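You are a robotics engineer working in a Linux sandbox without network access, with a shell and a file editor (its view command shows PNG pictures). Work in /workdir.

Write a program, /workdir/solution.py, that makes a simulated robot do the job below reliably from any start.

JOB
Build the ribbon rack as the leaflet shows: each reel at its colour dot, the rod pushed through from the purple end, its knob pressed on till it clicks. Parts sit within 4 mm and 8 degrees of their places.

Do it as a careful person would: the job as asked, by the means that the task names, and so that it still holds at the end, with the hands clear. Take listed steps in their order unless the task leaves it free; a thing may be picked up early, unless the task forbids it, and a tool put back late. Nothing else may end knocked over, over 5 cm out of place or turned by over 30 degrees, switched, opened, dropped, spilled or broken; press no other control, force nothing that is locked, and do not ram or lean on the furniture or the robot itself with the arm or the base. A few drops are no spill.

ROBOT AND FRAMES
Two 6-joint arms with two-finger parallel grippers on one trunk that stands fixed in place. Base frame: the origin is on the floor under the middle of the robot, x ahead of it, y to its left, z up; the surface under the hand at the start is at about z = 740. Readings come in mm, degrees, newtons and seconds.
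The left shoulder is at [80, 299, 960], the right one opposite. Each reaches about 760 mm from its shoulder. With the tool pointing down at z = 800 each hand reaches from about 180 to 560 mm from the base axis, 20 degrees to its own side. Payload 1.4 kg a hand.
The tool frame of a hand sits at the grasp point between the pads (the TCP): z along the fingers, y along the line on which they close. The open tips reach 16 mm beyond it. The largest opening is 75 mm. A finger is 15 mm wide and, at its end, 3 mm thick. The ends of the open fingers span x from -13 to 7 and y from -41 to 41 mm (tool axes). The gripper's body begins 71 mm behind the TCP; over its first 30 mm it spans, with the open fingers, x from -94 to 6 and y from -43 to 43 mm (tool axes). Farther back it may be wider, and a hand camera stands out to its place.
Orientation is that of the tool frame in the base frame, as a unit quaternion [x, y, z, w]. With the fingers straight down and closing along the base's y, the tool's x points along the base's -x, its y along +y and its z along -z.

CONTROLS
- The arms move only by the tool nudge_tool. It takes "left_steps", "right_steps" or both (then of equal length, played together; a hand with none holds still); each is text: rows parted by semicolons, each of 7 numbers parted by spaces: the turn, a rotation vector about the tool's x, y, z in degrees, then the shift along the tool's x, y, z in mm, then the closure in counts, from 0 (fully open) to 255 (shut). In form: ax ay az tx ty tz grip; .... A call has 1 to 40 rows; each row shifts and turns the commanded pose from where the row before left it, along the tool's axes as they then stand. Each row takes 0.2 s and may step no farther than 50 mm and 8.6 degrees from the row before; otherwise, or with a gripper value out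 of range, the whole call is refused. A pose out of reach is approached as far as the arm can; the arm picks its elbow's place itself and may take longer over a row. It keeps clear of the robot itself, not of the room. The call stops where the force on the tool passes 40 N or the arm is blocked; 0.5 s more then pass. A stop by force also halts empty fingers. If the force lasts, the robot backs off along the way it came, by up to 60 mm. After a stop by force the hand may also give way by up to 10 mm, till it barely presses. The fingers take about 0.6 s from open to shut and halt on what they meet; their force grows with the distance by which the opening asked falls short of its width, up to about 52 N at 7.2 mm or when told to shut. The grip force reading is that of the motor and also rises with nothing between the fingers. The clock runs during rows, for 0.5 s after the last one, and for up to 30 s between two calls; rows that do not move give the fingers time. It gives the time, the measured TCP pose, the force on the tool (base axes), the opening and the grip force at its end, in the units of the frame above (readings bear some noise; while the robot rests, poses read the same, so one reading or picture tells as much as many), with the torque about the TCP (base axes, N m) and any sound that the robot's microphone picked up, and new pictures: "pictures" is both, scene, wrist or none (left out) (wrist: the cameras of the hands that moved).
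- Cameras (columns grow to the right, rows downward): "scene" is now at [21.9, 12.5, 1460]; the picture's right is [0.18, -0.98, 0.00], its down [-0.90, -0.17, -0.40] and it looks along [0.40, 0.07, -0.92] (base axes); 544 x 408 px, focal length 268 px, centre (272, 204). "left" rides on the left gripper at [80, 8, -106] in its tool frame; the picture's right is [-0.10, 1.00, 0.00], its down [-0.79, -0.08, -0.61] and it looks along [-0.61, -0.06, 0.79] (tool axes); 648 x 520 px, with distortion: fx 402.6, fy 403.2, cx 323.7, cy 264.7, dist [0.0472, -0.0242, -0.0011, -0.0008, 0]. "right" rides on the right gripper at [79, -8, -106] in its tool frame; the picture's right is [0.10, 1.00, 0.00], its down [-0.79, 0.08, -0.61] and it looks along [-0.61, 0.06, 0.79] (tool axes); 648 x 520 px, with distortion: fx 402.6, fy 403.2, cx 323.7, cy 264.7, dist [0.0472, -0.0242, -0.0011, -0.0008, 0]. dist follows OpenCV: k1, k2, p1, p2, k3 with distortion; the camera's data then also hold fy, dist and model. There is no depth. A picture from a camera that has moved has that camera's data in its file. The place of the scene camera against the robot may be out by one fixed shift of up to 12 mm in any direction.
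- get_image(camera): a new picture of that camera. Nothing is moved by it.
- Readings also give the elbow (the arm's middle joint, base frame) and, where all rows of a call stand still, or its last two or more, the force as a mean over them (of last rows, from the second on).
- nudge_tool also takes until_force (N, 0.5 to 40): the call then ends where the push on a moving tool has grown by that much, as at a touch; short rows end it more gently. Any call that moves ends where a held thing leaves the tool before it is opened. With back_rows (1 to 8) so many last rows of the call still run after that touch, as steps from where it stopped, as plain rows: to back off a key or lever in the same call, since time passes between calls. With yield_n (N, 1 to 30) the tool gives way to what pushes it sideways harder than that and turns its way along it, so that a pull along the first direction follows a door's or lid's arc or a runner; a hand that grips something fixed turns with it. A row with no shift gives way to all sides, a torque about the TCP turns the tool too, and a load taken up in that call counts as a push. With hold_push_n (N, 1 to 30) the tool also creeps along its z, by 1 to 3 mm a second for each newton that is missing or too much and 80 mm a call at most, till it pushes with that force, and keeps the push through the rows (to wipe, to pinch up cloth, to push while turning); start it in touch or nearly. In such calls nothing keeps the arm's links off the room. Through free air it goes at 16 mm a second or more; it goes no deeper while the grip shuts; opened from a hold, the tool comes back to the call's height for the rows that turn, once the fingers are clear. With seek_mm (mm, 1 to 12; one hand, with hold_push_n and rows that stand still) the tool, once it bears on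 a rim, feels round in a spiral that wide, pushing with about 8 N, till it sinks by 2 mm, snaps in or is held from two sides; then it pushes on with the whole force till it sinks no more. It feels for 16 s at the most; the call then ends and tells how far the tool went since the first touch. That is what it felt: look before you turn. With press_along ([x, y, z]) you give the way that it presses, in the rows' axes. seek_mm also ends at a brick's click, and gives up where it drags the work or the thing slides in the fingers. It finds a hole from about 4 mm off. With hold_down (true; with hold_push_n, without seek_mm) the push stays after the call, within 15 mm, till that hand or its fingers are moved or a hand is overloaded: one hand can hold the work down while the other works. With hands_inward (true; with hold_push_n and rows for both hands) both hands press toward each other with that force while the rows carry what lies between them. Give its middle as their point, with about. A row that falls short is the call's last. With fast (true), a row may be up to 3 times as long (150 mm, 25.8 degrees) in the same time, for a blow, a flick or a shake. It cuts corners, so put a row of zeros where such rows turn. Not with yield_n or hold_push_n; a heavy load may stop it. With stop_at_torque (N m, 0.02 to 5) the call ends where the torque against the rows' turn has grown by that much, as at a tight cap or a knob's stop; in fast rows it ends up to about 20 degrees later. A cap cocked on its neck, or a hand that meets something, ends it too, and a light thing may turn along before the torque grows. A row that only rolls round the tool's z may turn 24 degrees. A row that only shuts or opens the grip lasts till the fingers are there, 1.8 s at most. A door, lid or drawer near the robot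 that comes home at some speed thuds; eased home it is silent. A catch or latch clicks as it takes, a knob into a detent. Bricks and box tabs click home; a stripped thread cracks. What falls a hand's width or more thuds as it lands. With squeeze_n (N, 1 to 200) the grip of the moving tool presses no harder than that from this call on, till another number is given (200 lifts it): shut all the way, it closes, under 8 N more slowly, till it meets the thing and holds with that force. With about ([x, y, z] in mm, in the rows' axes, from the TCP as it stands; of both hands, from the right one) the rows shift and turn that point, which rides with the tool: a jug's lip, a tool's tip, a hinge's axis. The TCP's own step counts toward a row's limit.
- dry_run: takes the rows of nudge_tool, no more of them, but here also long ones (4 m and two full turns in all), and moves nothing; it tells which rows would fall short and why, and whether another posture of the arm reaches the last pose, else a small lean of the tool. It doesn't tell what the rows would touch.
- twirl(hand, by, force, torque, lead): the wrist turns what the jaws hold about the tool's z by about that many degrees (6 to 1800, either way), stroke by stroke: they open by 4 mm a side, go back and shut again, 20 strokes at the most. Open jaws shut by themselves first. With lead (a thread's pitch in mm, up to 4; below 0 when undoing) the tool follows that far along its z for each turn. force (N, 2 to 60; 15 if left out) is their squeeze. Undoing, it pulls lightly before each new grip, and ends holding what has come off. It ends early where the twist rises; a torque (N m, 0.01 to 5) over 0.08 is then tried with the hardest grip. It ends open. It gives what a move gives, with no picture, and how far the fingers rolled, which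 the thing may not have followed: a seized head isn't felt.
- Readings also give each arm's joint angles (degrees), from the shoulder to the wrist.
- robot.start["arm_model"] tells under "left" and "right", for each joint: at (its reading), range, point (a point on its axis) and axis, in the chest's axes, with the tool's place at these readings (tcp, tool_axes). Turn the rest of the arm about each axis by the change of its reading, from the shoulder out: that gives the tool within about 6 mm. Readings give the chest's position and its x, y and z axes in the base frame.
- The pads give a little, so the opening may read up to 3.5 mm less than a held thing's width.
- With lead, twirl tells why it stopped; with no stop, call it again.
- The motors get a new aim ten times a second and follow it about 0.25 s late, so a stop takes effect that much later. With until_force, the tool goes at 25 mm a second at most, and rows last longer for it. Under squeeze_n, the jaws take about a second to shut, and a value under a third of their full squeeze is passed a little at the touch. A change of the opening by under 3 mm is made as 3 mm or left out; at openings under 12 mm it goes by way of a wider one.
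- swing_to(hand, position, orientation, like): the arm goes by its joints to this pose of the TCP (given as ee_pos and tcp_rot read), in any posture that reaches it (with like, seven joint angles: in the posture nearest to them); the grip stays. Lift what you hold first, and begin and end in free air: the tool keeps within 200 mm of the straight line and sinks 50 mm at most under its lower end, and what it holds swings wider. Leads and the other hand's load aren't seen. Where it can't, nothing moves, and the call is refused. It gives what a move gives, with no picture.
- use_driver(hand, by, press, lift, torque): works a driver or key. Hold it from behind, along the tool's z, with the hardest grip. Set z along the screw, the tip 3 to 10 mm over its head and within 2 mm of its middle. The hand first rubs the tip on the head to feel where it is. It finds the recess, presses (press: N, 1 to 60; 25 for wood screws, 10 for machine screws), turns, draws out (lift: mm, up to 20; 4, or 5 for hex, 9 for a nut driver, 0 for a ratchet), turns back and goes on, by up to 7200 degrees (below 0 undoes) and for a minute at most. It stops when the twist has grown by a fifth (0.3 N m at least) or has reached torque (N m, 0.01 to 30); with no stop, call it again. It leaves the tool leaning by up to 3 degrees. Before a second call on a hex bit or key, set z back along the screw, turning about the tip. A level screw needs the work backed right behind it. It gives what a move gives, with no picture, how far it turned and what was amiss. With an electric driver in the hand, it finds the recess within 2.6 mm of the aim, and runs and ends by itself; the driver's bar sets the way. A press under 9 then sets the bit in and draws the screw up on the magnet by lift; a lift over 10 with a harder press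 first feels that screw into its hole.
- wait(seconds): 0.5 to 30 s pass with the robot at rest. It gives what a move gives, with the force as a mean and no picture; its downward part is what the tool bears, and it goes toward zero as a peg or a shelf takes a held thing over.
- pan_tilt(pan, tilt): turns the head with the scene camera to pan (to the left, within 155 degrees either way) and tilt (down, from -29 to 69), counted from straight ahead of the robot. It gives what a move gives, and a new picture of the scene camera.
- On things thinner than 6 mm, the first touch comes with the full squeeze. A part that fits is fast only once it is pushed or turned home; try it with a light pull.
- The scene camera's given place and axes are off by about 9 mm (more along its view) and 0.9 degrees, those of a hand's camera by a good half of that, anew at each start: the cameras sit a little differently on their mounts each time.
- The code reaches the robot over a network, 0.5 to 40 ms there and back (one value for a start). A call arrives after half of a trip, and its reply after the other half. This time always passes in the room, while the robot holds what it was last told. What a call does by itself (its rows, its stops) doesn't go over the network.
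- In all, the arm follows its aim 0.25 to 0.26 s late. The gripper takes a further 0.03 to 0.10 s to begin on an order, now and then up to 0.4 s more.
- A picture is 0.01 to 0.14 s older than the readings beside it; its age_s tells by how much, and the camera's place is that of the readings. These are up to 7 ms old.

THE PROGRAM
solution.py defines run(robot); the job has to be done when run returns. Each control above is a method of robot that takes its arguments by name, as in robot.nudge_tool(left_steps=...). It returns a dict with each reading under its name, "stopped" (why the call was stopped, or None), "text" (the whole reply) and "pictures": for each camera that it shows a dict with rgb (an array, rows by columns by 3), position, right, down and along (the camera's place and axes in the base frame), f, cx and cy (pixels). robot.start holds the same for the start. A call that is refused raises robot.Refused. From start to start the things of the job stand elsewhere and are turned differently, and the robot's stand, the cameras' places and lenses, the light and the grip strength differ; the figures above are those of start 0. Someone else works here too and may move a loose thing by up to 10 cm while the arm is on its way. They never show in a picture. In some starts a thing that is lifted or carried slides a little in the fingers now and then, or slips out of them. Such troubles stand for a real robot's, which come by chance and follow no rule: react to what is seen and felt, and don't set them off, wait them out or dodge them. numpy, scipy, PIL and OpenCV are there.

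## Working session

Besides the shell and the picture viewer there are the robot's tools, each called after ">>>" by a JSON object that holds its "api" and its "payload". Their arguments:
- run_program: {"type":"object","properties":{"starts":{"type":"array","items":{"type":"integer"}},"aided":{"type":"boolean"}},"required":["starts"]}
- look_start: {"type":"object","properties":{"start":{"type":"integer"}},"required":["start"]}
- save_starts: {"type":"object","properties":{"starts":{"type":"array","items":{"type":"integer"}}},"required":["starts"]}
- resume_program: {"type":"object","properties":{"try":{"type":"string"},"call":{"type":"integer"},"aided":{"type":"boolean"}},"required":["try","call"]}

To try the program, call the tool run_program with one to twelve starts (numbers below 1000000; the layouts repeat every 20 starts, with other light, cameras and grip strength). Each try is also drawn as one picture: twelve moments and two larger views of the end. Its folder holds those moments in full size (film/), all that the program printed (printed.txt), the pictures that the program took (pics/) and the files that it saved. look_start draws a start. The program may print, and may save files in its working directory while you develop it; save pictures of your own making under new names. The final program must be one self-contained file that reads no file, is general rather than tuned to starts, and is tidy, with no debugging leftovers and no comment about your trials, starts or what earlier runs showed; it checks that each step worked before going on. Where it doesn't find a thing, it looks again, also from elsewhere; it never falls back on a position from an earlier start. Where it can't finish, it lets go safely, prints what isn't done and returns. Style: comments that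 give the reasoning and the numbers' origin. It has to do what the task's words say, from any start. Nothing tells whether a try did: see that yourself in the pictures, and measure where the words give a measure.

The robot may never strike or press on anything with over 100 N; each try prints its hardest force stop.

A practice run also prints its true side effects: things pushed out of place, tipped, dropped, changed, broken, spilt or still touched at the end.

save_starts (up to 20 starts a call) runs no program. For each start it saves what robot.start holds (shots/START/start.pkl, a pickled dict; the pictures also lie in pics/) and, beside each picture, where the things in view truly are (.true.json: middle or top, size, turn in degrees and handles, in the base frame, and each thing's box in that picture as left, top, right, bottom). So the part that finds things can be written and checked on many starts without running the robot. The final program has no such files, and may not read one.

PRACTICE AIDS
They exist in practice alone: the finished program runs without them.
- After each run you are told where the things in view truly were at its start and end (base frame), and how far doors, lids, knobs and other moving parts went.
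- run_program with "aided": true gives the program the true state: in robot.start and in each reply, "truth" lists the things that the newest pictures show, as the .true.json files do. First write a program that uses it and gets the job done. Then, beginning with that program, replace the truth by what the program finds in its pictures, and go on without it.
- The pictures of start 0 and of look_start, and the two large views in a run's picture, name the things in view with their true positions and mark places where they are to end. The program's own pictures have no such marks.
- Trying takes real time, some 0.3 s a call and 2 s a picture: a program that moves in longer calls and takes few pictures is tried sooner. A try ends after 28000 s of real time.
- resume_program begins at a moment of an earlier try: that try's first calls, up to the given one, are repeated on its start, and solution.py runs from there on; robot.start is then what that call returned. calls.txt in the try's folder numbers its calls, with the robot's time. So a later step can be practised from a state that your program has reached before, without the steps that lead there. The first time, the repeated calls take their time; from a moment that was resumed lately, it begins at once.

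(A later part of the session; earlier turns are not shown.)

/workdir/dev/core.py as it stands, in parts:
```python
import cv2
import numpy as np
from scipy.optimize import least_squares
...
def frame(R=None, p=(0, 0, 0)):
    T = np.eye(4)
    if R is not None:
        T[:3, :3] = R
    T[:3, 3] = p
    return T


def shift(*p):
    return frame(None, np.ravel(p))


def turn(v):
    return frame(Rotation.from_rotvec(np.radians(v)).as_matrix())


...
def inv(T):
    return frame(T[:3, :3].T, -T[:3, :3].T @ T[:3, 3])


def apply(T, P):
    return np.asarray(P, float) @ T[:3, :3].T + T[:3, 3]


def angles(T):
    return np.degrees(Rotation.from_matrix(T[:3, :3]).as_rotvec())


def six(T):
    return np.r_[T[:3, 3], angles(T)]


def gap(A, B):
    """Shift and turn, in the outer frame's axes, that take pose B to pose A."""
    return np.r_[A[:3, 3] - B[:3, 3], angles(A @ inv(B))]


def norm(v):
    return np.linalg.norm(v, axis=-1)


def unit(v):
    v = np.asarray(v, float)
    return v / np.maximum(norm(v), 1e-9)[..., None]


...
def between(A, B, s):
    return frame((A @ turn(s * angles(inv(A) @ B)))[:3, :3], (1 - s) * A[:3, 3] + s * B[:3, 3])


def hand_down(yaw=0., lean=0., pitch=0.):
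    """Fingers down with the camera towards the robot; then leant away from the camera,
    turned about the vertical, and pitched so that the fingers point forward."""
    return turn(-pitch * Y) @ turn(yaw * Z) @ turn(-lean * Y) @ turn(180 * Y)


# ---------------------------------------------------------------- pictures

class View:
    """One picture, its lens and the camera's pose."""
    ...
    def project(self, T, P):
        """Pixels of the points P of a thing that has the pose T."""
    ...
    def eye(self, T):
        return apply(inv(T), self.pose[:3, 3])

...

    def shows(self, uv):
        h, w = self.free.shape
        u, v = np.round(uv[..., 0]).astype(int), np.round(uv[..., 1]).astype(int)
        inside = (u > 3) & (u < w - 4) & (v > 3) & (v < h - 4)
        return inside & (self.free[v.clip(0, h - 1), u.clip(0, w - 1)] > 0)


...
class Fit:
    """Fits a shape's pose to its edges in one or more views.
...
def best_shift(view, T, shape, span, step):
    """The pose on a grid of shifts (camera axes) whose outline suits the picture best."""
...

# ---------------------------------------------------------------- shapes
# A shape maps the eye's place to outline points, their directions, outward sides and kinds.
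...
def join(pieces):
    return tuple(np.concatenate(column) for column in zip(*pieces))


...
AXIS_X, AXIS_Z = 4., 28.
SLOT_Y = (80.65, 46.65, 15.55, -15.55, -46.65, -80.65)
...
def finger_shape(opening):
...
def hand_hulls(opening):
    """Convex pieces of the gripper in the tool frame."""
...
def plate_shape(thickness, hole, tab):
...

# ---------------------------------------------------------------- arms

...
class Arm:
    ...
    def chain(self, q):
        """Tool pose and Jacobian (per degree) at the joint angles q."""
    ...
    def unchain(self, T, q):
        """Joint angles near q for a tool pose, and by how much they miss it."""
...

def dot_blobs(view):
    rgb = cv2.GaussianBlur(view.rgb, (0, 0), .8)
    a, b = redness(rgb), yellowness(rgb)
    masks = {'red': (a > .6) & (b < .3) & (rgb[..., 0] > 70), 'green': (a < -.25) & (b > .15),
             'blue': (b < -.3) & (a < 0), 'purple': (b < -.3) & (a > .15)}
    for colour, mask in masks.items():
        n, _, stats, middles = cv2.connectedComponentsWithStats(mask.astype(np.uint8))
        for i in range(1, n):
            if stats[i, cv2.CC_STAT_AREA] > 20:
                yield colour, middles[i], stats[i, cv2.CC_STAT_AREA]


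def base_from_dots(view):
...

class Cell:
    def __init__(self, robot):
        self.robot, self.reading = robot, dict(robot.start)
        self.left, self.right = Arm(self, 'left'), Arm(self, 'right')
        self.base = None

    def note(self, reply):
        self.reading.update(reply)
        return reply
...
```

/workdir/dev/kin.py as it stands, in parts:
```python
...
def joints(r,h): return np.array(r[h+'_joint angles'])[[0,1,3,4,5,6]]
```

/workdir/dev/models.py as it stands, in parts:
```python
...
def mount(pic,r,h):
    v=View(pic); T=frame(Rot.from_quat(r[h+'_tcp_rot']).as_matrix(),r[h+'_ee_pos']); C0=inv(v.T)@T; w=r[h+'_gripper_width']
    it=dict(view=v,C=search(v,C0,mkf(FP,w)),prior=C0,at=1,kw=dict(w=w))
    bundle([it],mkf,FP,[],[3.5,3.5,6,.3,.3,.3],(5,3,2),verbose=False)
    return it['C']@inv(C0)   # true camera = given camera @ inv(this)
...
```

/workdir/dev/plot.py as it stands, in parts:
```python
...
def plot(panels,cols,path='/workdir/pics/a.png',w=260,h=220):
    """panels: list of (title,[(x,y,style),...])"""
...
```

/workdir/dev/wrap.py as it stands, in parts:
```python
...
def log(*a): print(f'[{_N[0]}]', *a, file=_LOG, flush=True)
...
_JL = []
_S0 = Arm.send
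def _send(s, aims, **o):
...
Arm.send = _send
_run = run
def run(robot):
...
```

```bash
cd /workdir && cat > dev/t22.py <<'E'
import pickle,numpy as np,sys
from plot import plot
from core import *
np.set_printoptions(suppress=True,precision=2,linewidth=200)
L=[l for l in pickle.load(open(f'runs/009_start1/joints.pkl','rb')) if 'vis' in l]
class Rb: start=pickle.load(open('shots/1/start.pkl','rb'))
A=Cell(Rb).right
P=[]; n=np.arange(len(L))
q=np.array([l['q'] for l in L]); a=np.array([l['aims'][-1] for l in L]); jr=np.array([l['jr'] for l in L])
B=L[0]['T']@inv(L[0]['vis'])
qv=np.array([A.unchain(B@l['vis'],l['q'])[0] for l in L])
for j in range(6): P.append((f'j{j}',[(n,x[:,j]-x[:,j].mean(),'.-') for x in (q,jr,qv)]+[(n,a[:,j]-q[:,j].mean(),'-')]))
g=np.array([gap(l['T'],L[0]['T']) for l in L]); gj=np.array([gap(A.chain(l['jr'])[0],L[0]['T']) for l in L]); gv=np.array([gap(B@l['vis'],L[0]['T']) for l in L])
for j in range(6): P.append(('xyzabc'[j],[(n,x[:,j]-x[:,j].mean(),'.-') for x in (g-gv,gj-gv)]))
plot(P,6); print((g-gv).std(0),(gj-gv).std(0),(g-gj).std(0),[round(l['share'],2) for l in L][::5])
E
python dev/t22.py
```

```text
[0.69 0.68 0.31 0.1  0.13 0.15] [0.79 0.77 0.38 0.08 0.11 0.15] [0.25 0.2  0.22 0.07 0.06 0.07] [1.0, 0.99, 0.99, 0.99, 0.99, 0.99, 1.0]
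```

View /workdir/pics/a.png

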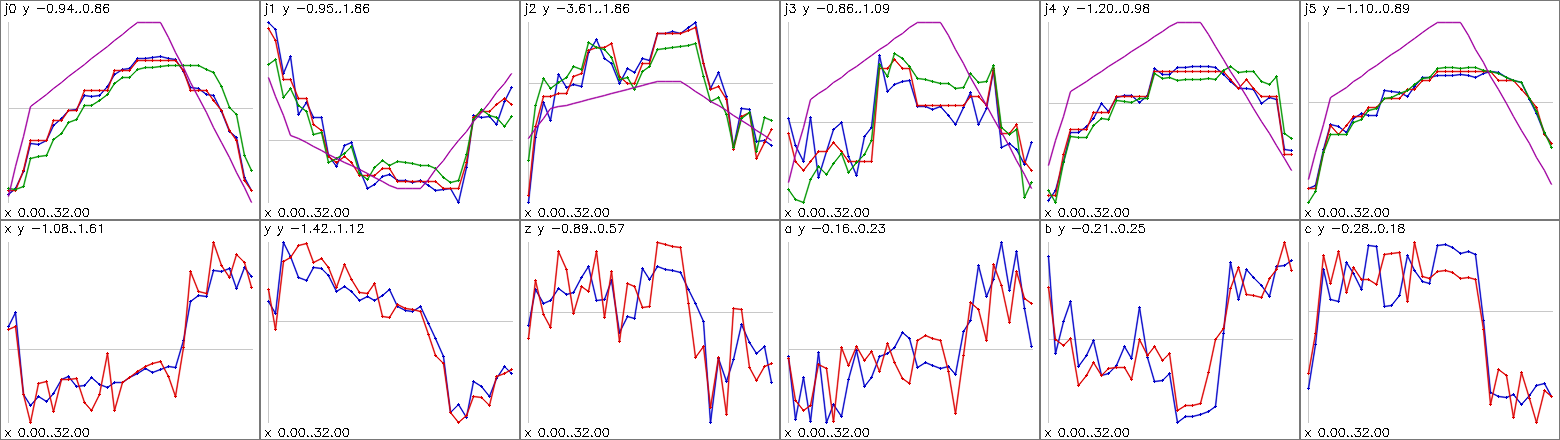

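```bash
cd /workdir && cat >> dev/t22.py <<'E'
for j in range(6):
    y=qv[:,j]-q[:,j]; x=a[:,j]-q[:,j]
    A_=np.c_[x,np.ones(len(x))]; c=np.linalg.lstsq(A_,y,rcond=None)[0]
    best=[]
    for b in np.arange(0,.4,.02):
        l=q[0,j]-b*np.sign(a[1,j]-a[0,j]); o=[]
        for v in q[:,j]: l=np.clip(l,v-b,v+b); o.append(l-v)
        best.append((np.std((y-o)[2:]),b))
    print(j,'sd',y[2:].std().round(3),'elastic',c[0].round(2),np.std((A_@c-y)[2:]).round(3),'play',np.round(min(best),3))
E
python dev/t22.py; python - <<'E'
import json,glob
for s in range(20):
    d={}
    for f in glob.glob(f'/workdir/shots/{s}/pics/*.true.json'):
        t=json.load(open(f)); t=t if isinstance(t,list) else t.get('things',t)
        for o in t: d[o['name']]=o
    l=d.get('leaflet'); print(s,sorted(set(d)-{'rack divider','end plate','ribbon reel','rack rod','end knob','rack base','leaflet','ribbon project board'}),l and (l.get('centre',l.get('middle')),l['size'],l['yaw'],l.get('tilt')))
E
```

```text
[0.69 0.68 0.31 0.1  0.13 0.15] [0.79 0.77 0.38 0.08 0.11 0.15] [0.25 0.2  0.22 0.07 0.06 0.07] [1.0, 0.99, 0.99, 0.99, 0.99, 0.99, 1.0]
0 sd 0.154 elastic -0.55 0.051 play [0.03 0.16]
1 sd 0.244 elastic 0.37 0.211 play [0.23 0.06]
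2 sd 0.466 elastic 0.42 0.406 play [0.41 0.2 ]
3 sd 0.293 elastic 0.32 0.286 play [0.24 0.2 ]
4 sd 0.143 elastic -0.35 0.078 play [0.06 0.16]
5 sd 0.058 elastic 0.03 0.056 play [0.06 0.  ]
0 [] ([614.0, 42.0, 873.0], [420.0, 193.0, 265.0], -92.0, 0)
1 [] None
2 [] None
3 [] None
4 [] ([741.0, 105.0, 873.0], [420.0, 193.0, 265.0], -88.0, 0)
5 [] None
6 [] ([653.0, 84.0, 873.0], [420.0, 193.0, 265.0], -79.0, 0)
7 [] None
8 [] ([736.0, 70.0, 873.0], [420.0, 193.0, 265.0], -81.0, 0)
9 [] ([660.0, 109.0, 873.0], [420.0, 193.0, 265.0], -86.0, 0)
10 [] None
11 [] None
12 [] None
13 [] ([742.0, 93.0, 873.0], [420.0, 193.0, 265.0], -85.0, 0)
14 [] None
15 [] None
16 [] None
17 [] ([702.0, 44.0, 873.0], [420.0, 193.0, 265.0], -99.0, 0)
18 [] None
19 [] ([622.0, -56.0, 873.0], [420.0, 193.0, 265.0], -91.0, 0)
```

```bash
cd /workdir
mkdir -p dev/src && python - <<'E'
s=open('dev/core.py').read()
a=s.index('# ---------------------------------------------------------------- pictures'); b=s.index('# ---------------------------------------------------------------- shapes'); c=s.index('# ---------------------------------------------------------------- arms')
open('dev/src/1_geo.py','w').write(s[:a].replace('import cv2\n','import copy\n\nimport cv2\n')); open('dev/src/2_vision.py','w').write(s[a:b]); open('dev/src/3_shapes.py','w').write(s[b:c])
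d=s.index('def dot_blobs'); e=s.index('class Cell')
open('dev/src/5_find.py','w').write('# ---------------------------------------------------------------- finding things\n\n'+s[d:e])
v=open('dev/src/2_vision.py').read()
v=v.replace('''    def shows(self, uv):''','''    def paint(self, hulls, T=np.eye(4)):
        """The pixels that convex bodies, given by their corners, cover."""
        mask = np.zeros_like(self.free)
        for hull in hulls:
            if apply(inv(self.pose) @ T, hull)[:, 2].min() > 1:
                corners = np.round(16 * self.project(T, hull)).astype(np.int32)
                cv2.fillConvexPoly(mask, cv2.convexHull(corners), 1, cv2.LINE_8, 4)
        return mask

    def without(self, hulls, T=np.eye(4)):
        """This view less what these bodies hide."""
        view = copy.copy(self)
        view.free = self.free & ~cv2.dilate(self.paint(hulls, T), np.ones((5, 5), np.uint8))
        return view

    def shows(self, uv):''')
open('dev/src/2_vision.py','w').write(v)
E
cat > dev/src/4_arm.py <<'E'
# ---------------------------------------------------------------- arms

class Trouble(Exception):
    """A step could not be done."""


JOINTS = [0, 1, 3, 4, 5, 6]      # the third of the seven readings is no joint
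ELBOW = 2
# Degrees by which a motor trails its aim before it moves: friction against the soft servo.
LAG = np.array([.22, .7, .45, .4, .35, .4])
# Half the backlash beyond the encoder, in the two joints that no weight holds to one side.
PLAY = np.array([.16, 0, 0, 0, .16, 0])


class Arm:
    """An arm that is told true poses. Its joint readings are out by fixed offsets and its frame
    by a fixed shift; Cell.calibrate finds both. It is steered in joint space, where friction
    and backlash can be made up for."""

    def __init__(self, cell, side):
        self.cell, self.robot, self.side = cell, cell.robot, side
        self.sign = 1 if side == 'left' else -1
        start = cell.reading
        model = start['arm_model'][side]
        chest = frame(np.array(start['chest axes'], float).T, start['chest position'])
        self.zero = np.array(model['at'], float)[JOINTS]
        self.limits = np.array(model['range'], float)[JOINTS]
        self.points = apply(chest, np.array(model['point'])[JOINTS])
        self.axes = unit(np.array(model['axis'])[JOINTS] @ chest[:3, :3].T)
        self.tool = chest @ frame(Rotation.from_matrix(np.array(model['tool_axes']).T).as_matrix(),
                                  model['tcp'])
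        self.offsets, self.moved = np.zeros(6), np.zeros(3)
        self.mount = np.eye(4)               # the camera in the tool frame
        self.aim = self.motors()             # what the motors were last told
        self.slack = np.zeros(6)             # where the links stand within their backlash
        self.closure = 0
        self.part = self.grip = None         # what the hand holds, and its pose in the tool frame

    def read(self, name):
        return np.array(self.cell.reading[f'{self.side}_{name}'], float)

    def width(self):
        return float(self.read('gripper_width'))

    def chain(self, q):
        """Tool pose and Jacobian (per degree) at the joint angles q."""
        T, axes, points = np.eye(4), np.zeros((6, 3)), np.zeros((6, 3))
        for i in range(6):
            axes[i], points[i] = T[:3, :3] @ self.axes[i], apply(T, self.points[i])
            R = cv2.Rodrigues(self.axes[i] * np.radians(q[i] - self.zero[i]))[0]
            T = T @ frame(R, self.points[i] - R @ self.points[i])
        T = T @ self.tool
        return T, np.vstack([np.radians(np.cross(axes, T[:3, 3] - points)).T, axes.T])

    def unchain(self, T, q):
        """Joint angles near q for a tool pose, and by how much they miss it."""
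        for _ in range(30):
            now, J = self.chain(q)
            miss = gap(T, now)
            if norm(miss) < .005:
                break
            step = np.linalg.solve(J.T @ J + 1e-3 * np.eye(6), J.T @ miss)
            q = q + step * min(1, 20 / abs(step).max())
        return q, norm(miss)

    def read_pose(self):
        return frame(Rotation.from_quat(self.read('tcp_rot')).as_matrix(), self.read('ee_pos'))

    def motors(self):
        """The motors' angles. They are read to 0.1 degrees; the pose reading refines them."""
        q = self.read('joint angles')[JOINTS]
        T, J = self.chain(q)
        A = J / [[.1], [.1], [.1], [.06], [.06], [.06]]
        miss = gap(self.read_pose(), T) / [.1, .1, .1, .06, .06, .06]
        return q + np.linalg.solve(A.T @ A + np.eye(6) / .05 ** 2, A.T @ miss)

    def q(self):
        return self.motors() + self.slack

    def pose(self, q=None):
        return shift(self.moved) @ self.chain((self.q() if q is None else q) + self.offsets)[0]

    def solve(self, T, q):
        q, miss = self.unchain(shift(-self.moved) @ T, q + self.offsets)
        return q - self.offsets, miss

    def room(self, T):
        """Degrees left to the nearest joint stop at T; below 0 if T is out of reach.
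        A nearly straight elbow counts as a stop, as the arm can't steer there."""
        ahead = T[:3, 3] - self.points[0]
        heading = np.degrees(np.arctan2(ahead[1], ahead[0])) * self.axes[0, 2]
        q, miss = self.solve(T, np.array([heading, 45, 75, 55, 90, 0]))
        q[5] = (q[5] + 180) % 360 - 180
        if miss > .1:
            return -90
        return min((q - self.limits[:, 0]).min(), (self.limits[:, 1] - q).min(), q[ELBOW] - 22)

    def rows(self, aims):
        """The rows of nudge_tool that lead through these joint aims."""
        out, last = [], self.chain(self.aim)[0]
        for aim in aims:
            T = self.chain(aim)[0]
            step = six(inv(last) @ T)
            out.append(' '.join(f'{v:.4f}' for v in (*step[3:], *step[:3])) + f' {self.closure}')
            last = T
        return '; '.join(out)

    def played(self, before, aims, whole, pressing):
        """Brings aim and backlash up to date after a call. Rows are relative, so the aim is only
        reckoned; in free air it must lie within the friction lag of the motors."""
        now, link = self.motors(), before + self.slack
        path = np.array([self.aim, *aims]) - self.aim + before
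        if not whole:
            path = path[[0, 0]]
        for motors in path + np.outer(np.linspace(0, 1, len(path)), now - path[-1]):
            link = np.clip(link, motors - PLAY, motors + PLAY)
        self.slack = link - now
        self.aim = aims[-1] if whole else now
        if not pressing:
            self.aim = np.clip(self.aim, now - 1.2 * LAG, now + 1.2 * LAG)

    def send(self, aims, pressing=False, **options):
        return self.cell.play({self: aims}, pressing, **options)

    def lead(self, targets):
        """Aims for the joint angles given: each runs ahead by its joint's lag and backlash."""
        q = self.q()
        lag, aims = self.aim - q, []
        for target in targets:
            way = np.sign(target - q) * (abs(target - q) > .05)
            lag = np.where((way != 0) & (way * lag < .85 * LAG + PLAY), way * (.85 * LAG + PLAY), lag)
            q = np.where(way != 0, target, q)
            aims.append(target + lag)
        return aims

    def plan(self, poses, step):
        """Joint angles along straight lines through the poses, at most step mm apart."""
        q = self.q()
        last, targets = self.pose(q), []
        for T in poses:
            way = gap(T, last)
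            n = int(np.ceil(max(norm(way[:3]) / step, norm(way[3:]) / min(5.5, step / 2), 1)))
            for i in range(n):
                q, miss = self.solve(between(last, T, (i + 1) / n), q)
                if miss > .1 or (q < self.limits[:, 0]).any() or (q > self.limits[:, 1]).any():
                    raise Trouble(f'the {self.side} arm does not reach there')
                targets.append(q)
            last = T
        return targets

    def move(self, *poses, step=30., pressing=False, **options):
        aims = self.lead(self.plan(poses, step))
        return self.send(aims + aims[-1:], pressing, **options)

    def set_opening(self, opening, **options):
        self.closure = int(round(255 * (1 - opening / 75)))
        return self.send([self.aim] * 2, True, **options)

    def hulls(self):
        return [apply(self.pose(), hull) for hull in hand_hulls(self.width())]

    def look(self):
        """A picture of this hand's camera, with its true pose and both hands masked."""
        view = View(self.cell.note(self.robot.get_image(camera=self.side))['pictures'][self.side])
        view.pose = self.pose() @ self.mount
        view.free = 1 - view.paint(self.hulls())
        return view.without(self.cell.other(self).hulls())

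    def find_mount(self, picture):
        """The camera's true place on the hand, from the outline of the open fingers."""
        view, shape = View(picture), finger_shape(self.width())
        guess = best_shift(view, self.read_pose(), shape, (13, 13, 15), (.8, .8, 1.5))
        fit = Fit([view], guess, shape, (5, 5, 5, .3, .3, .3), (5, 3, 2))
        self.mount = inv(fit.pose) @ view.pose
        return fit.share

    def viewpoint(self, target, aspect, distance, below=23.):
        """The tool pose of the given aspect whose camera has the target at that distance,
        below degrees from the fingers' direction. Under 30 degrees it is clear of the fingers."""
        ray = np.array([-np.sin(np.radians(below)), 0, np.cos(np.radians(below))])
        return shift(target - apply(aspect, self.mount[:3, 3] + distance * ray)) @ aspect


E
cat > dev/src/6_cell.py <<'E'
# ---------------------------------------------------------------- the work cell

class Part:
    def __init__(self, kind, pose):
        self.kind, self.pose = kind, pose


class Cell:
    def __init__(self, robot):
        self.robot, self.reading = robot, dict(robot.start)
        self.left, self.right = Arm(self, 'left'), Arm(self, 'right')
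        self.base = None
        self.built = []      # parts on the rack, with their poses in the base's frame

    def note(self, reply):
        self.reading.update(reply)
        return reply

    def other(self, arm):
        return self.left if arm is self.right else self.right

    def play(self, aims, pressing=False, **options):
        """Plays the joint aims of one or both arms; False if they were stopped or fell short."""
        for i in range(0, max(map(len, aims.values())), 40):
            some = {arm: path[i:i + 40] for arm, path in aims.items()}
            before = {arm: arm.motors() for arm in some}
            steps = {f'{arm.side}_steps': arm.rows(path) for arm, path in some.items()}
            reply = self.note(self.robot.nudge_tool(**steps, pictures='none', **options))
            whole = not reply['stopped'] and 'out of reach' not in reply['text']
            for arm, path in some.items():
                arm.played(before[arm], path, whole, pressing)
            if not whole:
                return False
        return True

    def calibrate(self, arm):
        sights = []
        for yaw, lean, y, distance in ((10, 15, 0, 330), (-15, 25, 30, 250), (45, 5, -30, 300),
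                                       (85, 20, 0, 280), (30, 30, 20, 240), (0, 5, -40, 230)):
            poses = [arm.viewpoint(apply(self.base, [0, arm.sign * -y, 0]),
                                   hand_down(-arm.sign * yaw, lean, pitch), distance)
                     for pitch in (0, 10, 20)]
            poses = [T for T in poses if arm.room(T) > 8 and T[2, 3] > 830]
            if not poses:
                continue
            arm.move(poses[0])
            view = arm.look()
            guess = base_from_dots(view)
            if guess is None:
                continue
            fit = Fit([view], guess, base_shape, (20, 20, 20, 5, 5, 5), (20, 12, 6, 3, 2))
            if fit.share < .6 or fit.count < 150:
                continue
            sights.append((arm.q(), self.base @ inv(fit.pose) @ arm.pose()))

            def misses(x):
                out = [gap(shift(x[6:]) @ arm.chain(q + x[:6])[0], T) / [.8, .8, .8, .2, .2, .2]
                       for q, T in sights]
                return np.r_[np.ravel(out), x[:6] / 2.5, x[6:] / 15]
            x = least_squares(misses, np.zeros(9)).x
            arm.offsets, arm.moved = x[:6], x[6:]
        return len(sights), abs(misses(x)[:-9]).max()

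    def base_in(self, view):
        """The base's pose as this view has it, or None."""
        view = view.without([apply(arm.pose() @ arm.grip, hull)
                             for arm in (self.left, self.right) if arm.part for hull in arm.part.kind.hulls])

        def fit(T):
            for reaches in (10, 5), (3, 2):
                rest = view.without([apply(p.pose, hull) for p in self.built for hull in p.kind.hulls], T)
                last = Fit([rest], T, base_shape, (5, 5, 5, 1, 1, 2), reaches)
                T = last.pose
            return last

        best = fit(self.base)
        if best.share < .8:
            guess = base_from_dots(view)
            if guess is not None:
                best = max(best, fit(guess), key=lambda f: f.count)
        return best.pose if best.share > .6 and best.count > 60 else None


E
cat >> dev/src/3_shapes.py <<'E'
def rim(radius, y, z=0., n=20):
    a = 2 * np.pi * np.arange(n) / n
    return np.c_[radius * np.cos(a), np.full(n, y), z + radius * np.sin(a)]


class Kind:
    """A kind of part. width is what the fingers span; hulls are its convex pieces."""

    def __init__(self, name, width, shape, hulls):
        self.name, self.width, self.shape, self.hulls = name, width, shape, hulls


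TAB = 13.


def plate_kind(name, thickness, hole):
    faces = -thickness / 2, thickness / 2
    body = np.vstack([np.r_[rim(12.5, y, 27.5), [[23, y, 0], [-23, y, 0]]] for y in faces])
    tab = np.array([[x, y, z] for x in (-15, 15) for y in faces for z in (0, -TAB)])
    kind = Kind(name, thickness, plate_shape(thickness, hole, TAB), [body, tab])
    kind.standing = plate_shape(thickness, hole, 0)
    return kind


END_PLATE, DIVIDER = plate_kind('end plate', 12, 4.6), plate_kind('divider', 6, 5.6)


E
python - <<'E'
s=open('dev/wrap.py').read()
a=s.index('_S0 = Arm.send'); b=s.index('_run = run')
s=s[:a]+'''_P0 = Cell.play
def _play(s, aims, pressing=False, **o):
    pre = {a: (a.motors(), a.aim.copy()) for a in aims}; r = _P0(s, aims, pressing, **o)
    for a in aims: _JL.append(dict(n=_N[0], side=a.side, q0=pre[a][0], a0=pre[a][1], aims=np.array(aims[a]), q=a.motors(), ok=r, o=o, pressing=pressing, W=np.r_[a.read('wrist_force'), a.read('ft_torque')], J=a.chain(a.q())[1], T=a.pose(), t=s.reading['time']))
    return r
Cell.play = _play
'''+s[b:]
open('dev/wrap.py','w').write(s)
E
cat > dev/mk.sh <<'E'
#!/bin/bash
# mk.sh [extra files]: dev build -> solution.py ; dev/lib.py is the bare build
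cd /workdir; cat dev/src/*.py > dev/lib.py; cat dev/lib.py "$@" dev/wrap.py > solution.py; python -m py_compile solution.py
E
chmod +x dev/mk.sh
cat > dev/exp3.py <<'E'
def truth(robot,name): return [np.array(t['centre']) for t in robot.start['truth'] if t['name']==name]
def setup(robot):
    cell=Cell(robot); L,R=cell.left,cell.right
    b=truth(robot,'rack base')[0]; cell.base=shift(b[0],b[1],765.5)
    for arm in (L,R): log('mount',arm.find_mount(robot.start['pictures'][arm.side]),six(arm.mount))
    for arm,other in ((L,R),(R,L)):
        other.move(shift(280,330*other.sign,930)@hand_down())
        log('cal',cell.calibrate(arm),arm.offsets,arm.moved)
    return cell,L,R
def run(robot):
    cell,L,R=setup(robot); B0=cell.base.copy(); rng=np.random.default_rng(int(abs(R.offsets[0])*1000))
    for slot,(x,y),kind in ((1,(-81,-205),DIVIDER),(5,(-81,-255),END_PLATE)):
        T=shift(B0[0,3]+x,B0[1,3]+y,764); shape=kind.standing
        pitch=[p for p in range(10,60,5) if R.room(cell.base@shift(4,SLOT_Y[slot],32)@hand_down(pitch=p))>6][0]; log('pitch',pitch)
        grasp=shift(0,0,32)@hand_down(pitch=pitch)
        R.move(shift(0,0,85)@T@grasp); R.set_opening(40)
        R.move(shift(0,25,45)@T@grasp); v=R.look()
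        f=Fit([v],best_shift(v,T,shape,(8,8,0),(.7,.7,1)),shape,(4,4,1,.5,.5,2),prior=T); log('plate',six(f.pose),f.count,f.share,f.error)
        T=f.pose
        R.move(shift(0,0,25)@T@grasp,T@grasp,step=10); R.move(T@grasp); log('at grasp',gap(T@grasp,R.pose()))
        R.set_opening(0); log('width',R.width(),gap(T@grasp,R.pose()))
        R.part=Part(kind,T); R.grip=inv(R.pose())@T
        R.move(shift(0,0,20)@R.pose(),step=5); R.move(shift(0,0,85)@T@grasp)
        spot=cell.base@shift(-30,-100,60)
        R.move(shift(0,0,25)@spot@grasp,spot@grasp)
        L.move(L.viewpoint(spot[:3,3],hand_down(-85,15),350,33))
        vs=[R.look(),L.look()]; Bs=[cell.base_in(v) for v in vs]
        for v,B in zip(vs,Bs): log('  base',six(inv(cell.base)@B)); v.pose=Bs[0]@inv(B)@v.pose
        f=Fit(vs,R.pose()@R.grip,kind.shape,(3,1,3,1,3,1)); new=inv(R.pose())@f.pose
        log('held',six(inv(R.grip)@new),f.count,f.share,f.error); R.grip=new
        L.move(shift(0,120,0)@L.pose())
        S=shift(AXIS_X,SLOT_Y[slot],0); tip=R.grip@shift(0,0,-TAB); state={}
        def see():
            B=cell.base_in(R.look())
            if B is not None: cell.base=B
            return six(inv(cell.base@S)@R.pose()@tip)
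        def at(p,rot=(0,0,0)): return cell.base@S@shift(p)@turn(np.array(rot,float))@inv(tip)
        R.move(shift(0,0,25)@spot@grasp,at((0,0,70)),at((0,0,8)),step=20)
        for trial in range(12):
            mode='ABC'[trial%3]; e=np.r_[rng.normal(0,1,2)*[1.,.6],0]*(mode!='A'); b0=cell.base.copy()
            rot=(0,4,0) if mode=='B' else (0,0,0); e=e+([-1.5,0,0] if mode=='B' else 0)
            for i in range(4):
                r=see()
                if i and abs(r[0]-e[0])<1 and abs(r[1]-e[1])<.5: break
                R.move(at(e+[0,0,4],rot))
            hov=r
            if mode=='A':
                R.move(at(e+[0,0,-6]),step=2,pressing=True)
            if mode=='B':
                zig=[at(e+[4.5*s,2.5*np.sin(2*np.pi*3*s),-4],rot) for s in np.arange(1,31)/30]
                R.move(at(e+[0,0,-4],rot),*zig,step=3,pressing=True)
            if mode=='C':
                R.move(at(e+[0,0,-1]),step=2)
                R.send([R.aim]*3,hold_push_n=6,seek_mm=4,press_along=list((R.pose()[:3,:3].T@-Z).round(3)))
            F=R.read('wrist_force'); r=see(); log('TRIAL',kind.name,mode,'e',e[:2],'looks',i+1,'hover',hov[:3],'end',r,'F',F,'base moved',gap(cell.base,b0)[[0,1,5]])
            R.move(shift(0,0,8-r[2])@R.pose(),step=3); R.move(at((0,0,6)))
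        R.move(at((0,0,70))); R.move(shift(0,0,85)@T@grasp); R.move(shift(0,0,15)@T@grasp); R.set_opening(30); R.part=None
        R.move(shift(0,0,85)@T@grasp)
E
dev/mk.sh dev/exp3.py; python - <<'E'
import pickle
for s in range(20):
    st=pickle.load(open(f'/workdir/shots/{s}/start.pkl','rb'))
    import json,glob
    n=set()
    for f in glob.glob(f'/workdir/shots/{s}/pics/*.true.json'):
        t=json.load(open(f)); t=t if isinstance(t,list) else t.get('things',t); n|={o['name'] for o in t}
    print(s,'rack base' in n,end='; ')
E
```

```text
0 True; 1 True; 2 False; 3 True; 4 True; 5 True; 6 True; 7 True; 8 True; 9 True; 10 True; 11 True; 12 False; 13 True; 14 True; 15 True; 16 True; 17 True; 18 True; 19 True; 
```

>>> {"api": "run_program", "payload": {"starts": [0,1,16], "aided": true}}

```text
start 0: the program ran to its end; ended at 461 s after 347 calls; force stops 0; side effects: none; picture: runs/010_start0/film.png
truly, at the start (base frame, mm): rack divider middle [228.0, -170.0, 777.0], turned -90.0 degrees; end plate middle [228.0, -220.0, 777.0], turned -90.0 degrees; rack divider middle [228.0, -270.0, 777.0], turned -90.0 degrees; rack divider middle [328.0, -170.0, 777.0], turned -90.0 degrees; rack divider middle [328.0, -220.0, 777.0], turned -90.0 degrees; end plate middle [328.0, -270.0, 777.0], turned -90.0 degrees; ribbon reel middle [238.0, 265.0, 776.0], turned 179.0 degrees; ribbon reel middle [343.0, 265.0, 776.0], turned 178.0 degrees; ribbon reel middle [238.0, 315.0, 776.0], turned 179.0 degrees; ribbon reel middle [343.0, 315.0, 776.0], turned 178.0 degrees; ribbon reel middle [238.0, 215.0, 776.0], turned 178.0 degrees; rack rod middle [443.0, 7.0, 766.0], turned 0.0 degrees; end knob middle [443.0, 193.0, 759.0], turned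 -93.0 degrees; rack base middle [309.0, 35.0, 761.0], turned -90.0 degrees; ribbon project board middle [323.0, 20.0, 753.0], turned -90.0 degrees; leaflet middle [614.0, 42.0, 873.0], turned -92.0 degrees
truly, at the end (base frame, mm): rack divider middle [227.0, -174.0, 790.0], turned -90.0 degrees; end plate middle [228.0, -220.0, 777.0], turned -90.0 degrees; rack divider middle [228.0, -270.0, 777.0], turned -90.0 degrees; rack divider middle [328.0, -170.0, 777.0], turned -90.0 degrees; rack divider middle [328.0, -220.0, 777.0], turned -90.0 degrees; end plate middle [328.0, -270.0, 777.0], turned -90.0 degrees; ribbon reel middle [238.0, 265.0, 776.0], turned 180.0 degrees; ribbon reel middle [238.0, 315.0, 776.0], turned 180.0 degrees; ribbon reel middle [343.0, 315.0, 776.0], turned 180.0 degrees; ribbon reel middle [238.0, 215.0, 776.0], turned 180.0 degrees; rack rod middle [443.0, 7.0, 766.0], turned 0.0 degrees; end knob middle [443.0, 193.0, 759.0], turned -100.0 degrees; ribbon project board middle [323.0, 20.0, 753.0], turned -90.0 degrees; rack base middle [306.0, 32.0, 761.0], turned -88.0 degrees; leaflet middle [614.0, 42.0, 873.0], turned -92.0 degrees

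start 1: the program ran to its end; ended at 65 s after 40 calls; force stops 0; side effects: ribbon divider0 is still touched; picture: runs/010_start1/film.png
truly, at the start (base frame, mm): rack divider middle [328.0, -120.0, 777.0], turned -90.0 degrees; end plate middle [328.0, -170.0, 777.0], turned -90.0 degrees; rack divider middle [328.0, -220.0, 777.0], turned -90.0 degrees; rack divider middle [428.0, -170.0, 777.0], turned -90.0 degrees; end plate middle [428.0, -220.0, 777.0], turned -90.0 degrees; ribbon reel middle [338.0, 315.0, 776.0], turned 179.0 degrees; ribbon reel middle [443.0, 315.0, 776.0], turned 178.0 degrees; ribbon reel middle [338.0, 365.0, 776.0], turned 179.0 degrees; ribbon reel middle [443.0, 365.0, 776.0], turned 178.0 degrees; ribbon reel middle [338.0, 265.0, 776.0], turned 178.0 degrees; rack rod middle [543.0, 57.0, 766.0], turned 0.0 degrees; end knob middle [543.0, 243.0, 759.0], turned -93.0 degrees; rack base middle [409.0, 85.0, 761.0], turned -90.0 degrees; ribbon project board middle [423.0, 70.0, 753.0], turned -90.0 degrees
truly, at the end (base frame, mm): rack divider middle [388.0, -13.0, 843.0], turned -91.0 degrees; end plate middle [328.0, -170.0, 777.0], turned -90.0 degrees; rack divider middle [328.0, -220.0, 777.0], turned -90.0 degrees; rack divider middle [428.0, -120.0, 777.0], turned -90.0 degrees; rack divider middle [428.0, -170.0, 777.0], turned -90.0 degrees; end plate middle [428.0, -220.0, 777.0], turned -90.0 degrees; ribbon reel middle [338.0, 315.0, 776.0], turned 180.0 degrees; ribbon reel middle [443.0, 315.0, 776.0], turned 180.0 degrees; ribbon reel middle [338.0, 365.0, 776.0], turned 180.0 degrees; ribbon reel middle [443.0, 365.0, 776.0], turned 180.0 degrees; ribbon reel middle [338.0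, 265.0, 776.0], turned 180.0 degrees; rack rod middle [543.0, 57.0, 766.0], turned 0.0 degrees; end knob middle [543.0, 243.0, 759.0], turned -91.0 degrees; ribbon project board middle [423.0, 70.0, 753.0], turned -90.0 degrees; rack base middle [409.0, 85.0, 761.0], turned -90.0 degrees; leaflet middle [742.0, 126.0, 873.0], turned -81.0 degrees
Traceback (most recent call last):
  File "solution.py", line 822, in run
    try: _run(_Robot(robot))
         ~~~~^^^^^^^^^^^^^^^
  File "solution.py", line 762, in run
    R.move(shift(0,0,25)@spot@grasp,at((0,0,70)),at((0,0,8)),step=20)
    ~~~~~~^^^^^^^^^^^^^^^^^^^^^^^^^^^^^^^^^^^^^^^^^^^^^^^^^^^^^^^^^^^
  File "solution.py", line 573, in move
    aims = self.lead(self.plan(poses, step))
                     ~~~~~~~~~^^^^^^^^^^^^^
  File "solution.py", line 567, in plan
    raise Trouble(f'the {self.side} arm does not reach there')
<run_path>.Trouble: the right arm does not reach there

start 16: the program ran to its end; ended at 63 s after 40 calls; force stops 0; side effects: ribbon divider0 is still touched; picture: runs/010_start16/film.png
truly, at the start (base frame, mm): rack divider middle [378.0, -120.0, 777.0], turned -90.0 degrees; end plate middle [378.0, -170.0, 777.0], turned -90.0 degrees; rack divider middle [378.0, -220.0, 777.0], turned -90.0 degrees; rack divider middle [478.0, -120.0, 777.0], turned -90.0 degrees; rack divider middle [478.0, -170.0, 777.0], turned -90.0 degrees; end plate middle [478.0, -220.0, 777.0], turned -90.0 degrees; ribbon reel middle [388.0, 315.0, 776.0], turned 179.0 degrees; ribbon reel middle [493.0, 315.0, 776.0], turned 178.0 degrees; ribbon reel middle [388.0, 365.0, 776.0], turned 179.0 degrees; ribbon reel middle [493.0, 365.0, 776.0], turned 178.0 degrees; ribbon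 reel middle [388.0, 265.0, 776.0], turned 178.0 degrees; rack rod middle [593.0, 57.0, 766.0], turned 0.0 degrees; end knob middle [593.0, 243.0, 759.0], turned -93.0 degrees; rack base middle [459.0, 85.0, 761.0], turned -90.0 degrees; ribbon project board middle [473.0, 70.0, 753.0], turned -90.0 degrees
truly, at the end (base frame, mm): rack divider middle [436.0, -12.0, 848.0], turned -90.0 degrees; end plate middle [378.0, -170.0, 777.0], turned -90.0 degrees; rack divider middle [378.0, -220.0, 777.0], turned -90.0 degrees; rack divider middle [478.0, -120.0, 777.0], turned -90.0 degrees; rack divider middle [478.0, -170.0, 777.0], turned -90.0 degrees; ribbon reel middle [388.0, 315.0, 776.0], turned 180.0 degrees; ribbon reel middle [493.0, 315.0, 776.0], turned 180.0 degrees; ribbon reel middle [388.0, 365.0, 776.0], turned 180.0 degrees; ribbon reel middle [493.0, 365.0, 776.0], turned 180.0 degrees; ribbon reel middle [388.0, 265.0, 776.0], turned 180.0 degrees; rack rod middle [593.0, 57.0, 766.0], turned 0.0 degrees; end knob middle [593.0, 243.0, 759.0], turned -91.0 degrees; ribbon project board middle [473.0, 70.0, 753.0], turned -90.0 degrees; rack base middle [459.0, 85.0, 761.0], turned -90.0 degrees; leaflet middle [776.0, 33.0, 873.0], turned -93.0 degrees
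Traceback (most recent call last):
  File "solution.py", line 822, in run
    try: _run(_Robot(robot))
         ~~~~^^^^^^^^^^^^^^^
  File "solution.py", line 762, in run
    R.move(shift(0,0,25)@spot@grasp,at((0,0,70)),at((0,0,8)),step=20)
    ~~~~~~^^^^^^^^^^^^^^^^^^^^^^^^^^^^^^^^^^^^^^^^^^^^^^^^^^^^^^^^^^^
  File "solution.py", line 573, in move
    aims = self.lead(self.plan(poses, step))
                     ~~~~~~~~~^^^^^^^^^^^^^
  File "solution.py", line 567, in plan
    raise Trouble(f'the {self.side} arm does not reach there')
<run_path>.Trouble: the right arm does not reach there
```

```bash
cd /workdir; grep -v "  base\|>> nudge_tool None $" runs/010_start0/log.txt | cut -c1-230 | sed 's/  */ /g'; grep -h "cal\|pitch\|held" runs/010_start1/log.txt runs/010_start16/log.txt | sed 's/  */ /g'
```

```text
[0] mount 1.0 [ 74.55 14.66 -98.88 -28.31 -31.51 91.64]
[0] mount 0.9905660377358491 [ 84.47 -16.5 -108.61 -30.57 -27.62 81.3 ]
[13] cal (6, np.float64(1.7562349309989145)) [-0.37 -0.37 0.34 -1.04 0.91 1.41] [-7.74 -0.31 -1.01]
[26] cal (6, np.float64(1.801391522403577)) [-0.88 0.24 0.37 0.96 -0.04 -0.02] [-0.58 1.49 -0.53]
[26] pitch 10
[30] plate [ 225.15 -170.67 763.85 -0.03 -0.01 -0.15] 58 0.9354838709677419 [2.72 0.18 0.99 0.35 0.5 0.39]
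[32] at grasp [0.1 1.21 1.25 0.2 0. 0.12]
[33] width 5.7 [-0.07 1.14 1.23 0.2 0.02 0.06]
[39] held [-1.55 0.21 0.72 0.04 -0.11 0.11] 51 0.5862068965517241 [0.29 0.54 0.66 0.95 1.22 0.91]
[51] TRIAL divider A e [0. 0.] looks 4 hover [-2.19 -2.13 4.21] end [ 2.65 -3.12 2.96 -0.16 -0.37 -0.19] F [1.5 0.8 7.1] base moved [-2.38 0.8 0.29]
[63] TRIAL divider B e [-0.81 0.42] looks 4 hover [1.61 1.3 3.75] end [-3.3 1.53 1.92 0.13 4.74 0.8 ] F [-1.1 -2.1 1.7] base moved [ 1.78 -1.67 -0.11]
[75] >> nudge_tool None the right tool went since the first touch: [-0.6, 0.5, -0.3]
[76] TRIAL divider C e [0.82 0.67] looks 4 hover [1.03 1.89 4.31] end [ 2.72 1.53 2.7 0.96 -1.34 -0.44] F [-0.3 -0.2 6.9] base moved [ 0.22 -0.19 -0.26]
[88] TRIAL divider A e [0. 0.] looks 4 hover [-1.43 -0.85 3.6 ] end [-0.25 1.42 -9.66 0.01 0.18 0.01] F [1.3 0.1 0.7] base moved [-1.8 0.78 0.52]
[100] TRIAL divider B e [-1.75 -1.26] looks 4 hover [-3.59 -2.9 4.12] end [-0.76 -0.37 4.03 0.23 4.38 0.61] F [-1.3 -2. 2.9] base moved [ 1.59 -2.59 0.44]
[112] >> nudge_tool None the right tool went since the first touch: [-0.6, 0.4, -0.2]
[113] TRIAL divider C e [-0.29 -0.06] looks 4 hover [ 1.66 -1.84 4.93] end [ 3.65 2.48 2.65 1.31 -1.56 -1.02] F [-0.8 -0.2 5.9] base moved [-1.01 0.18 -0.16]
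[125] TRIAL divider A e [0. 0.] looks 4 hover [-1.12 -0.43 3.03] end [-3.68 -5.01 2.95 -0.58 0.25 0.28] F [-0.1 -0.1 4.6] base moved [-2.7 -1.06 1.02]
[137] TRIAL divider B e [-1.08 0.23] looks 4 hover [-2.63 -2.79 4.02] end [2.41 5.38 3.93 1.21 3.69 0.82] F [-1.2 -1.4 2.7] base moved [ 0.95 -1.17 0.33]
[148] >> nudge_tool None the right tool went since the first touch: [0.2, -0.4, 0.0]
[149] TRIAL divider C e [0.21 1.2 ] looks 4 hover [-0.43 1.39 4.87] end [ 2.35 4.47 3. 1.41 -0.68 -0.04] F [ 0.1 -1.2 8.7] base moved [-0.48 -0.07 0.1 ]
[161] TRIAL divider A e [0. 0.] looks 4 hover [-1. -2.73 2.95] end [-3.25 -5.8 2.93 -1.1 0.49 0.13] F [-1.1 -0.2 9.6] base moved [-0.01 -0.11 -0.15]
[173] TRIAL divider B e [-3.65 -0.32] looks 4 hover [-3.68 -5.04 3.93] end [-3.58 -2.1 4.05 -0.6 4.84 0.83] F [-0.3 -2. 4.9] base moved [-0.44 1.26 0.09]
[185] >> nudge_tool None the right tool went since the first touch: [-0.4, 0.4, -0.2]
[186] TRIAL divider C e [1.16 0. ] looks 4 hover [1. 2.22 1.81] end [ 6.08 2.66 2.7 0.55 -1.39 -0.55] F [ 0. -1.4 8.3] base moved [-0.38 0.35 0.06]
[193] pitch 10
[197] plate [ 227.03 -221.8 763.97 -0.05 0.01 -0.09] 48 0.7741935483870968 [2.79 0.16 1. 0.43 0.5 0.51]
[199] at grasp [ 1.46 1.81 2.89 0.4 -0.32 0.06]
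[200] width 11.5 [ 0.48 1.38 1.94 0.19 -0.02 0.14]
[206] held [-1.11 0.1 0.94 -0.02 -0.1 -0.01] 31 0.38271604938271603 [0.49 0.37 0.63 0.9 1.82 0.93]
[218] TRIAL end plate A e [0. 0.] looks 4 hover [-1.03 -0.73 3.52] end [-0.39 -0. 2.56 -0.29 -0.06 0.35] F [ 0. -0.5 8.2] base moved [-1.69 -1.31 -0.15]
[227] TRIAL end plate B e [-1.24 -0.64] looks 3 hover [-0.88 -0.51 3.8 ] end [2.39 2.16 2.53 0.73 4.31 0.17] F [-0.9 -0.5 0.2] base moved [ 0.09 -0.37 0.09]
[236] >> nudge_tool None the right tool went since the first touch: [-0.7, 0.8, 0.2]
[237] TRIAL end plate C e [ 0.11 -1.15] looks 3 hover [ 0.57 -0.96 3.74] end [ 0.57 0.53 3.02 1.02 -1.18 0.29] F [ 0.1 -1.1 5.7] base moved [ 0.04 0.07 -0.08]
[249] TRIAL end plate A e [0. 0.] looks 4 hover [-0.89 -1.15 2.88] end [ 0.66 0.33 2.49 0.01 -0.05 -0.15] F [-0.2 -0.3 8.5] base moved [ 0.41 -0.63 -0.09]
[261] TRIAL end plate B e [ 0.4 -0.66] looks 4 hover [-1.2 0.37 3.82] end [1.99 1.4 1.3 0.78 4.35 0.16] F [-0.4 -0.5 2.8] base moved [ 0.37 -0.39 0.09]
[270] >> nudge_tool None the right tool went since the first touch: [-0.5, 0.5, 0.0]
[271] TRIAL end plate C e [-2.19 -0.78] looks 3 hover [-3.14 -0.79 3.63] end [ 0.55 -0.26 2.71 1.1 -0.61 -0.46] F [-0.3 0.2 7. ] base moved [-0.71 0.75 0.01]
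[283] TRIAL end plate A e [0. 0.] looks 4 hover [-2.18 -1.63 2.83] end [ 0.16 -0.08 2.63 0.04 -0.2 -0.02] F [-0.9 -0.8 7.6] base moved [ 0.28 0.08 -0.09]
[295] TRIAL end plate B e [-1.24 -0.77] looks 4 hover [-2.64 -0.99 3.86] end [-0.87 0.04 3.66 0.33 5. 0.14] F [-0.9 -0.9 6.1] base moved [-0.02 -0.26 0.16]
[307] >> nudge_tool None the right tool went since the first touch: [-0.4, -0.4, 0.1]
[308] TRIAL end plate C e [ 1.01 -0.04] looks 4 hover [ 1.84 -1.51 4.95] end [ 3.06 -0.5 2.93 0.85 -1.36 -0.47] F [ 0.3 -0.4 7.7] base moved [-1.6 1.69 0.17]
[320] TRIAL end plate A e [0. 0.] looks 4 hover [-1.16 -0.49 2.81] end [ 3.4 1.69 -7.2 0.43 -0.48 -0.23] F [ 0.8 -0.5 0.9] base moved [ 0.9 -0.67 -0.16]
[332] TRIAL end plate B e [-0.61 -0.07] looks 4 hover [0.53 0.78 2.67] end [2.19 1.45 1.32 0.39 4.13 0.09] F [ 0.3 -1.2 1.6] base moved [ 0.09 -0.93 0.01]
[339] >> nudge_tool None the right tool went since the first touch: [-0.4, 0.4, 0.0]
[340] TRIAL end plate C e [ 0.32 -0.6 ] looks 2 hover [ 0.63 -0.67 4.4 ] end [-0.69 -0.13 2.82 1.2 -0.4 0.09] F [-1. -1.4 8.2] base moved [ 0.38 0.15 -0.07]
[13] cal (6, np.float64(1.7928613391382313)) [-0.58 -0.86 0.61 -4.72 -0.79 -0.01] [-21.49 0.2 -0.87]
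[26] cal (6, np.float64(2.2599135190505137)) [-0.39 0.07 0.28 1.32 -1.22 -4.32] [ 4.44 -0.5 -2.32]
[26] pitch 25
[39] held [ 2.72 0.01 -0.62 -0.05 0. -0.04] 68 0.7906976744186046 [0.3 0.3 0.51 0.58 1.45 0.86]
[40] Traceback (most recent call last):
[13] cal (6, np.float64(2.377098673820086)) [-0.53 -1.11 1.52 0.97 1. -0.56] [ 5.76 -5.77 -2.69]
[26] cal (6, np.float64(2.444433736038434)) [-0.66 0.64 -0.15 0.62 0.48 0.35] [-3.57 1.66 0.42]
[26] pitch 35
[39] held [ 0.13 -1.6 0.03 -0.14 0.02 0.06] 63 0.7682926829268293 [0.37 0.17 0.51 0.7 1.69 0.58]
[40] Traceback (most recent call last):
```

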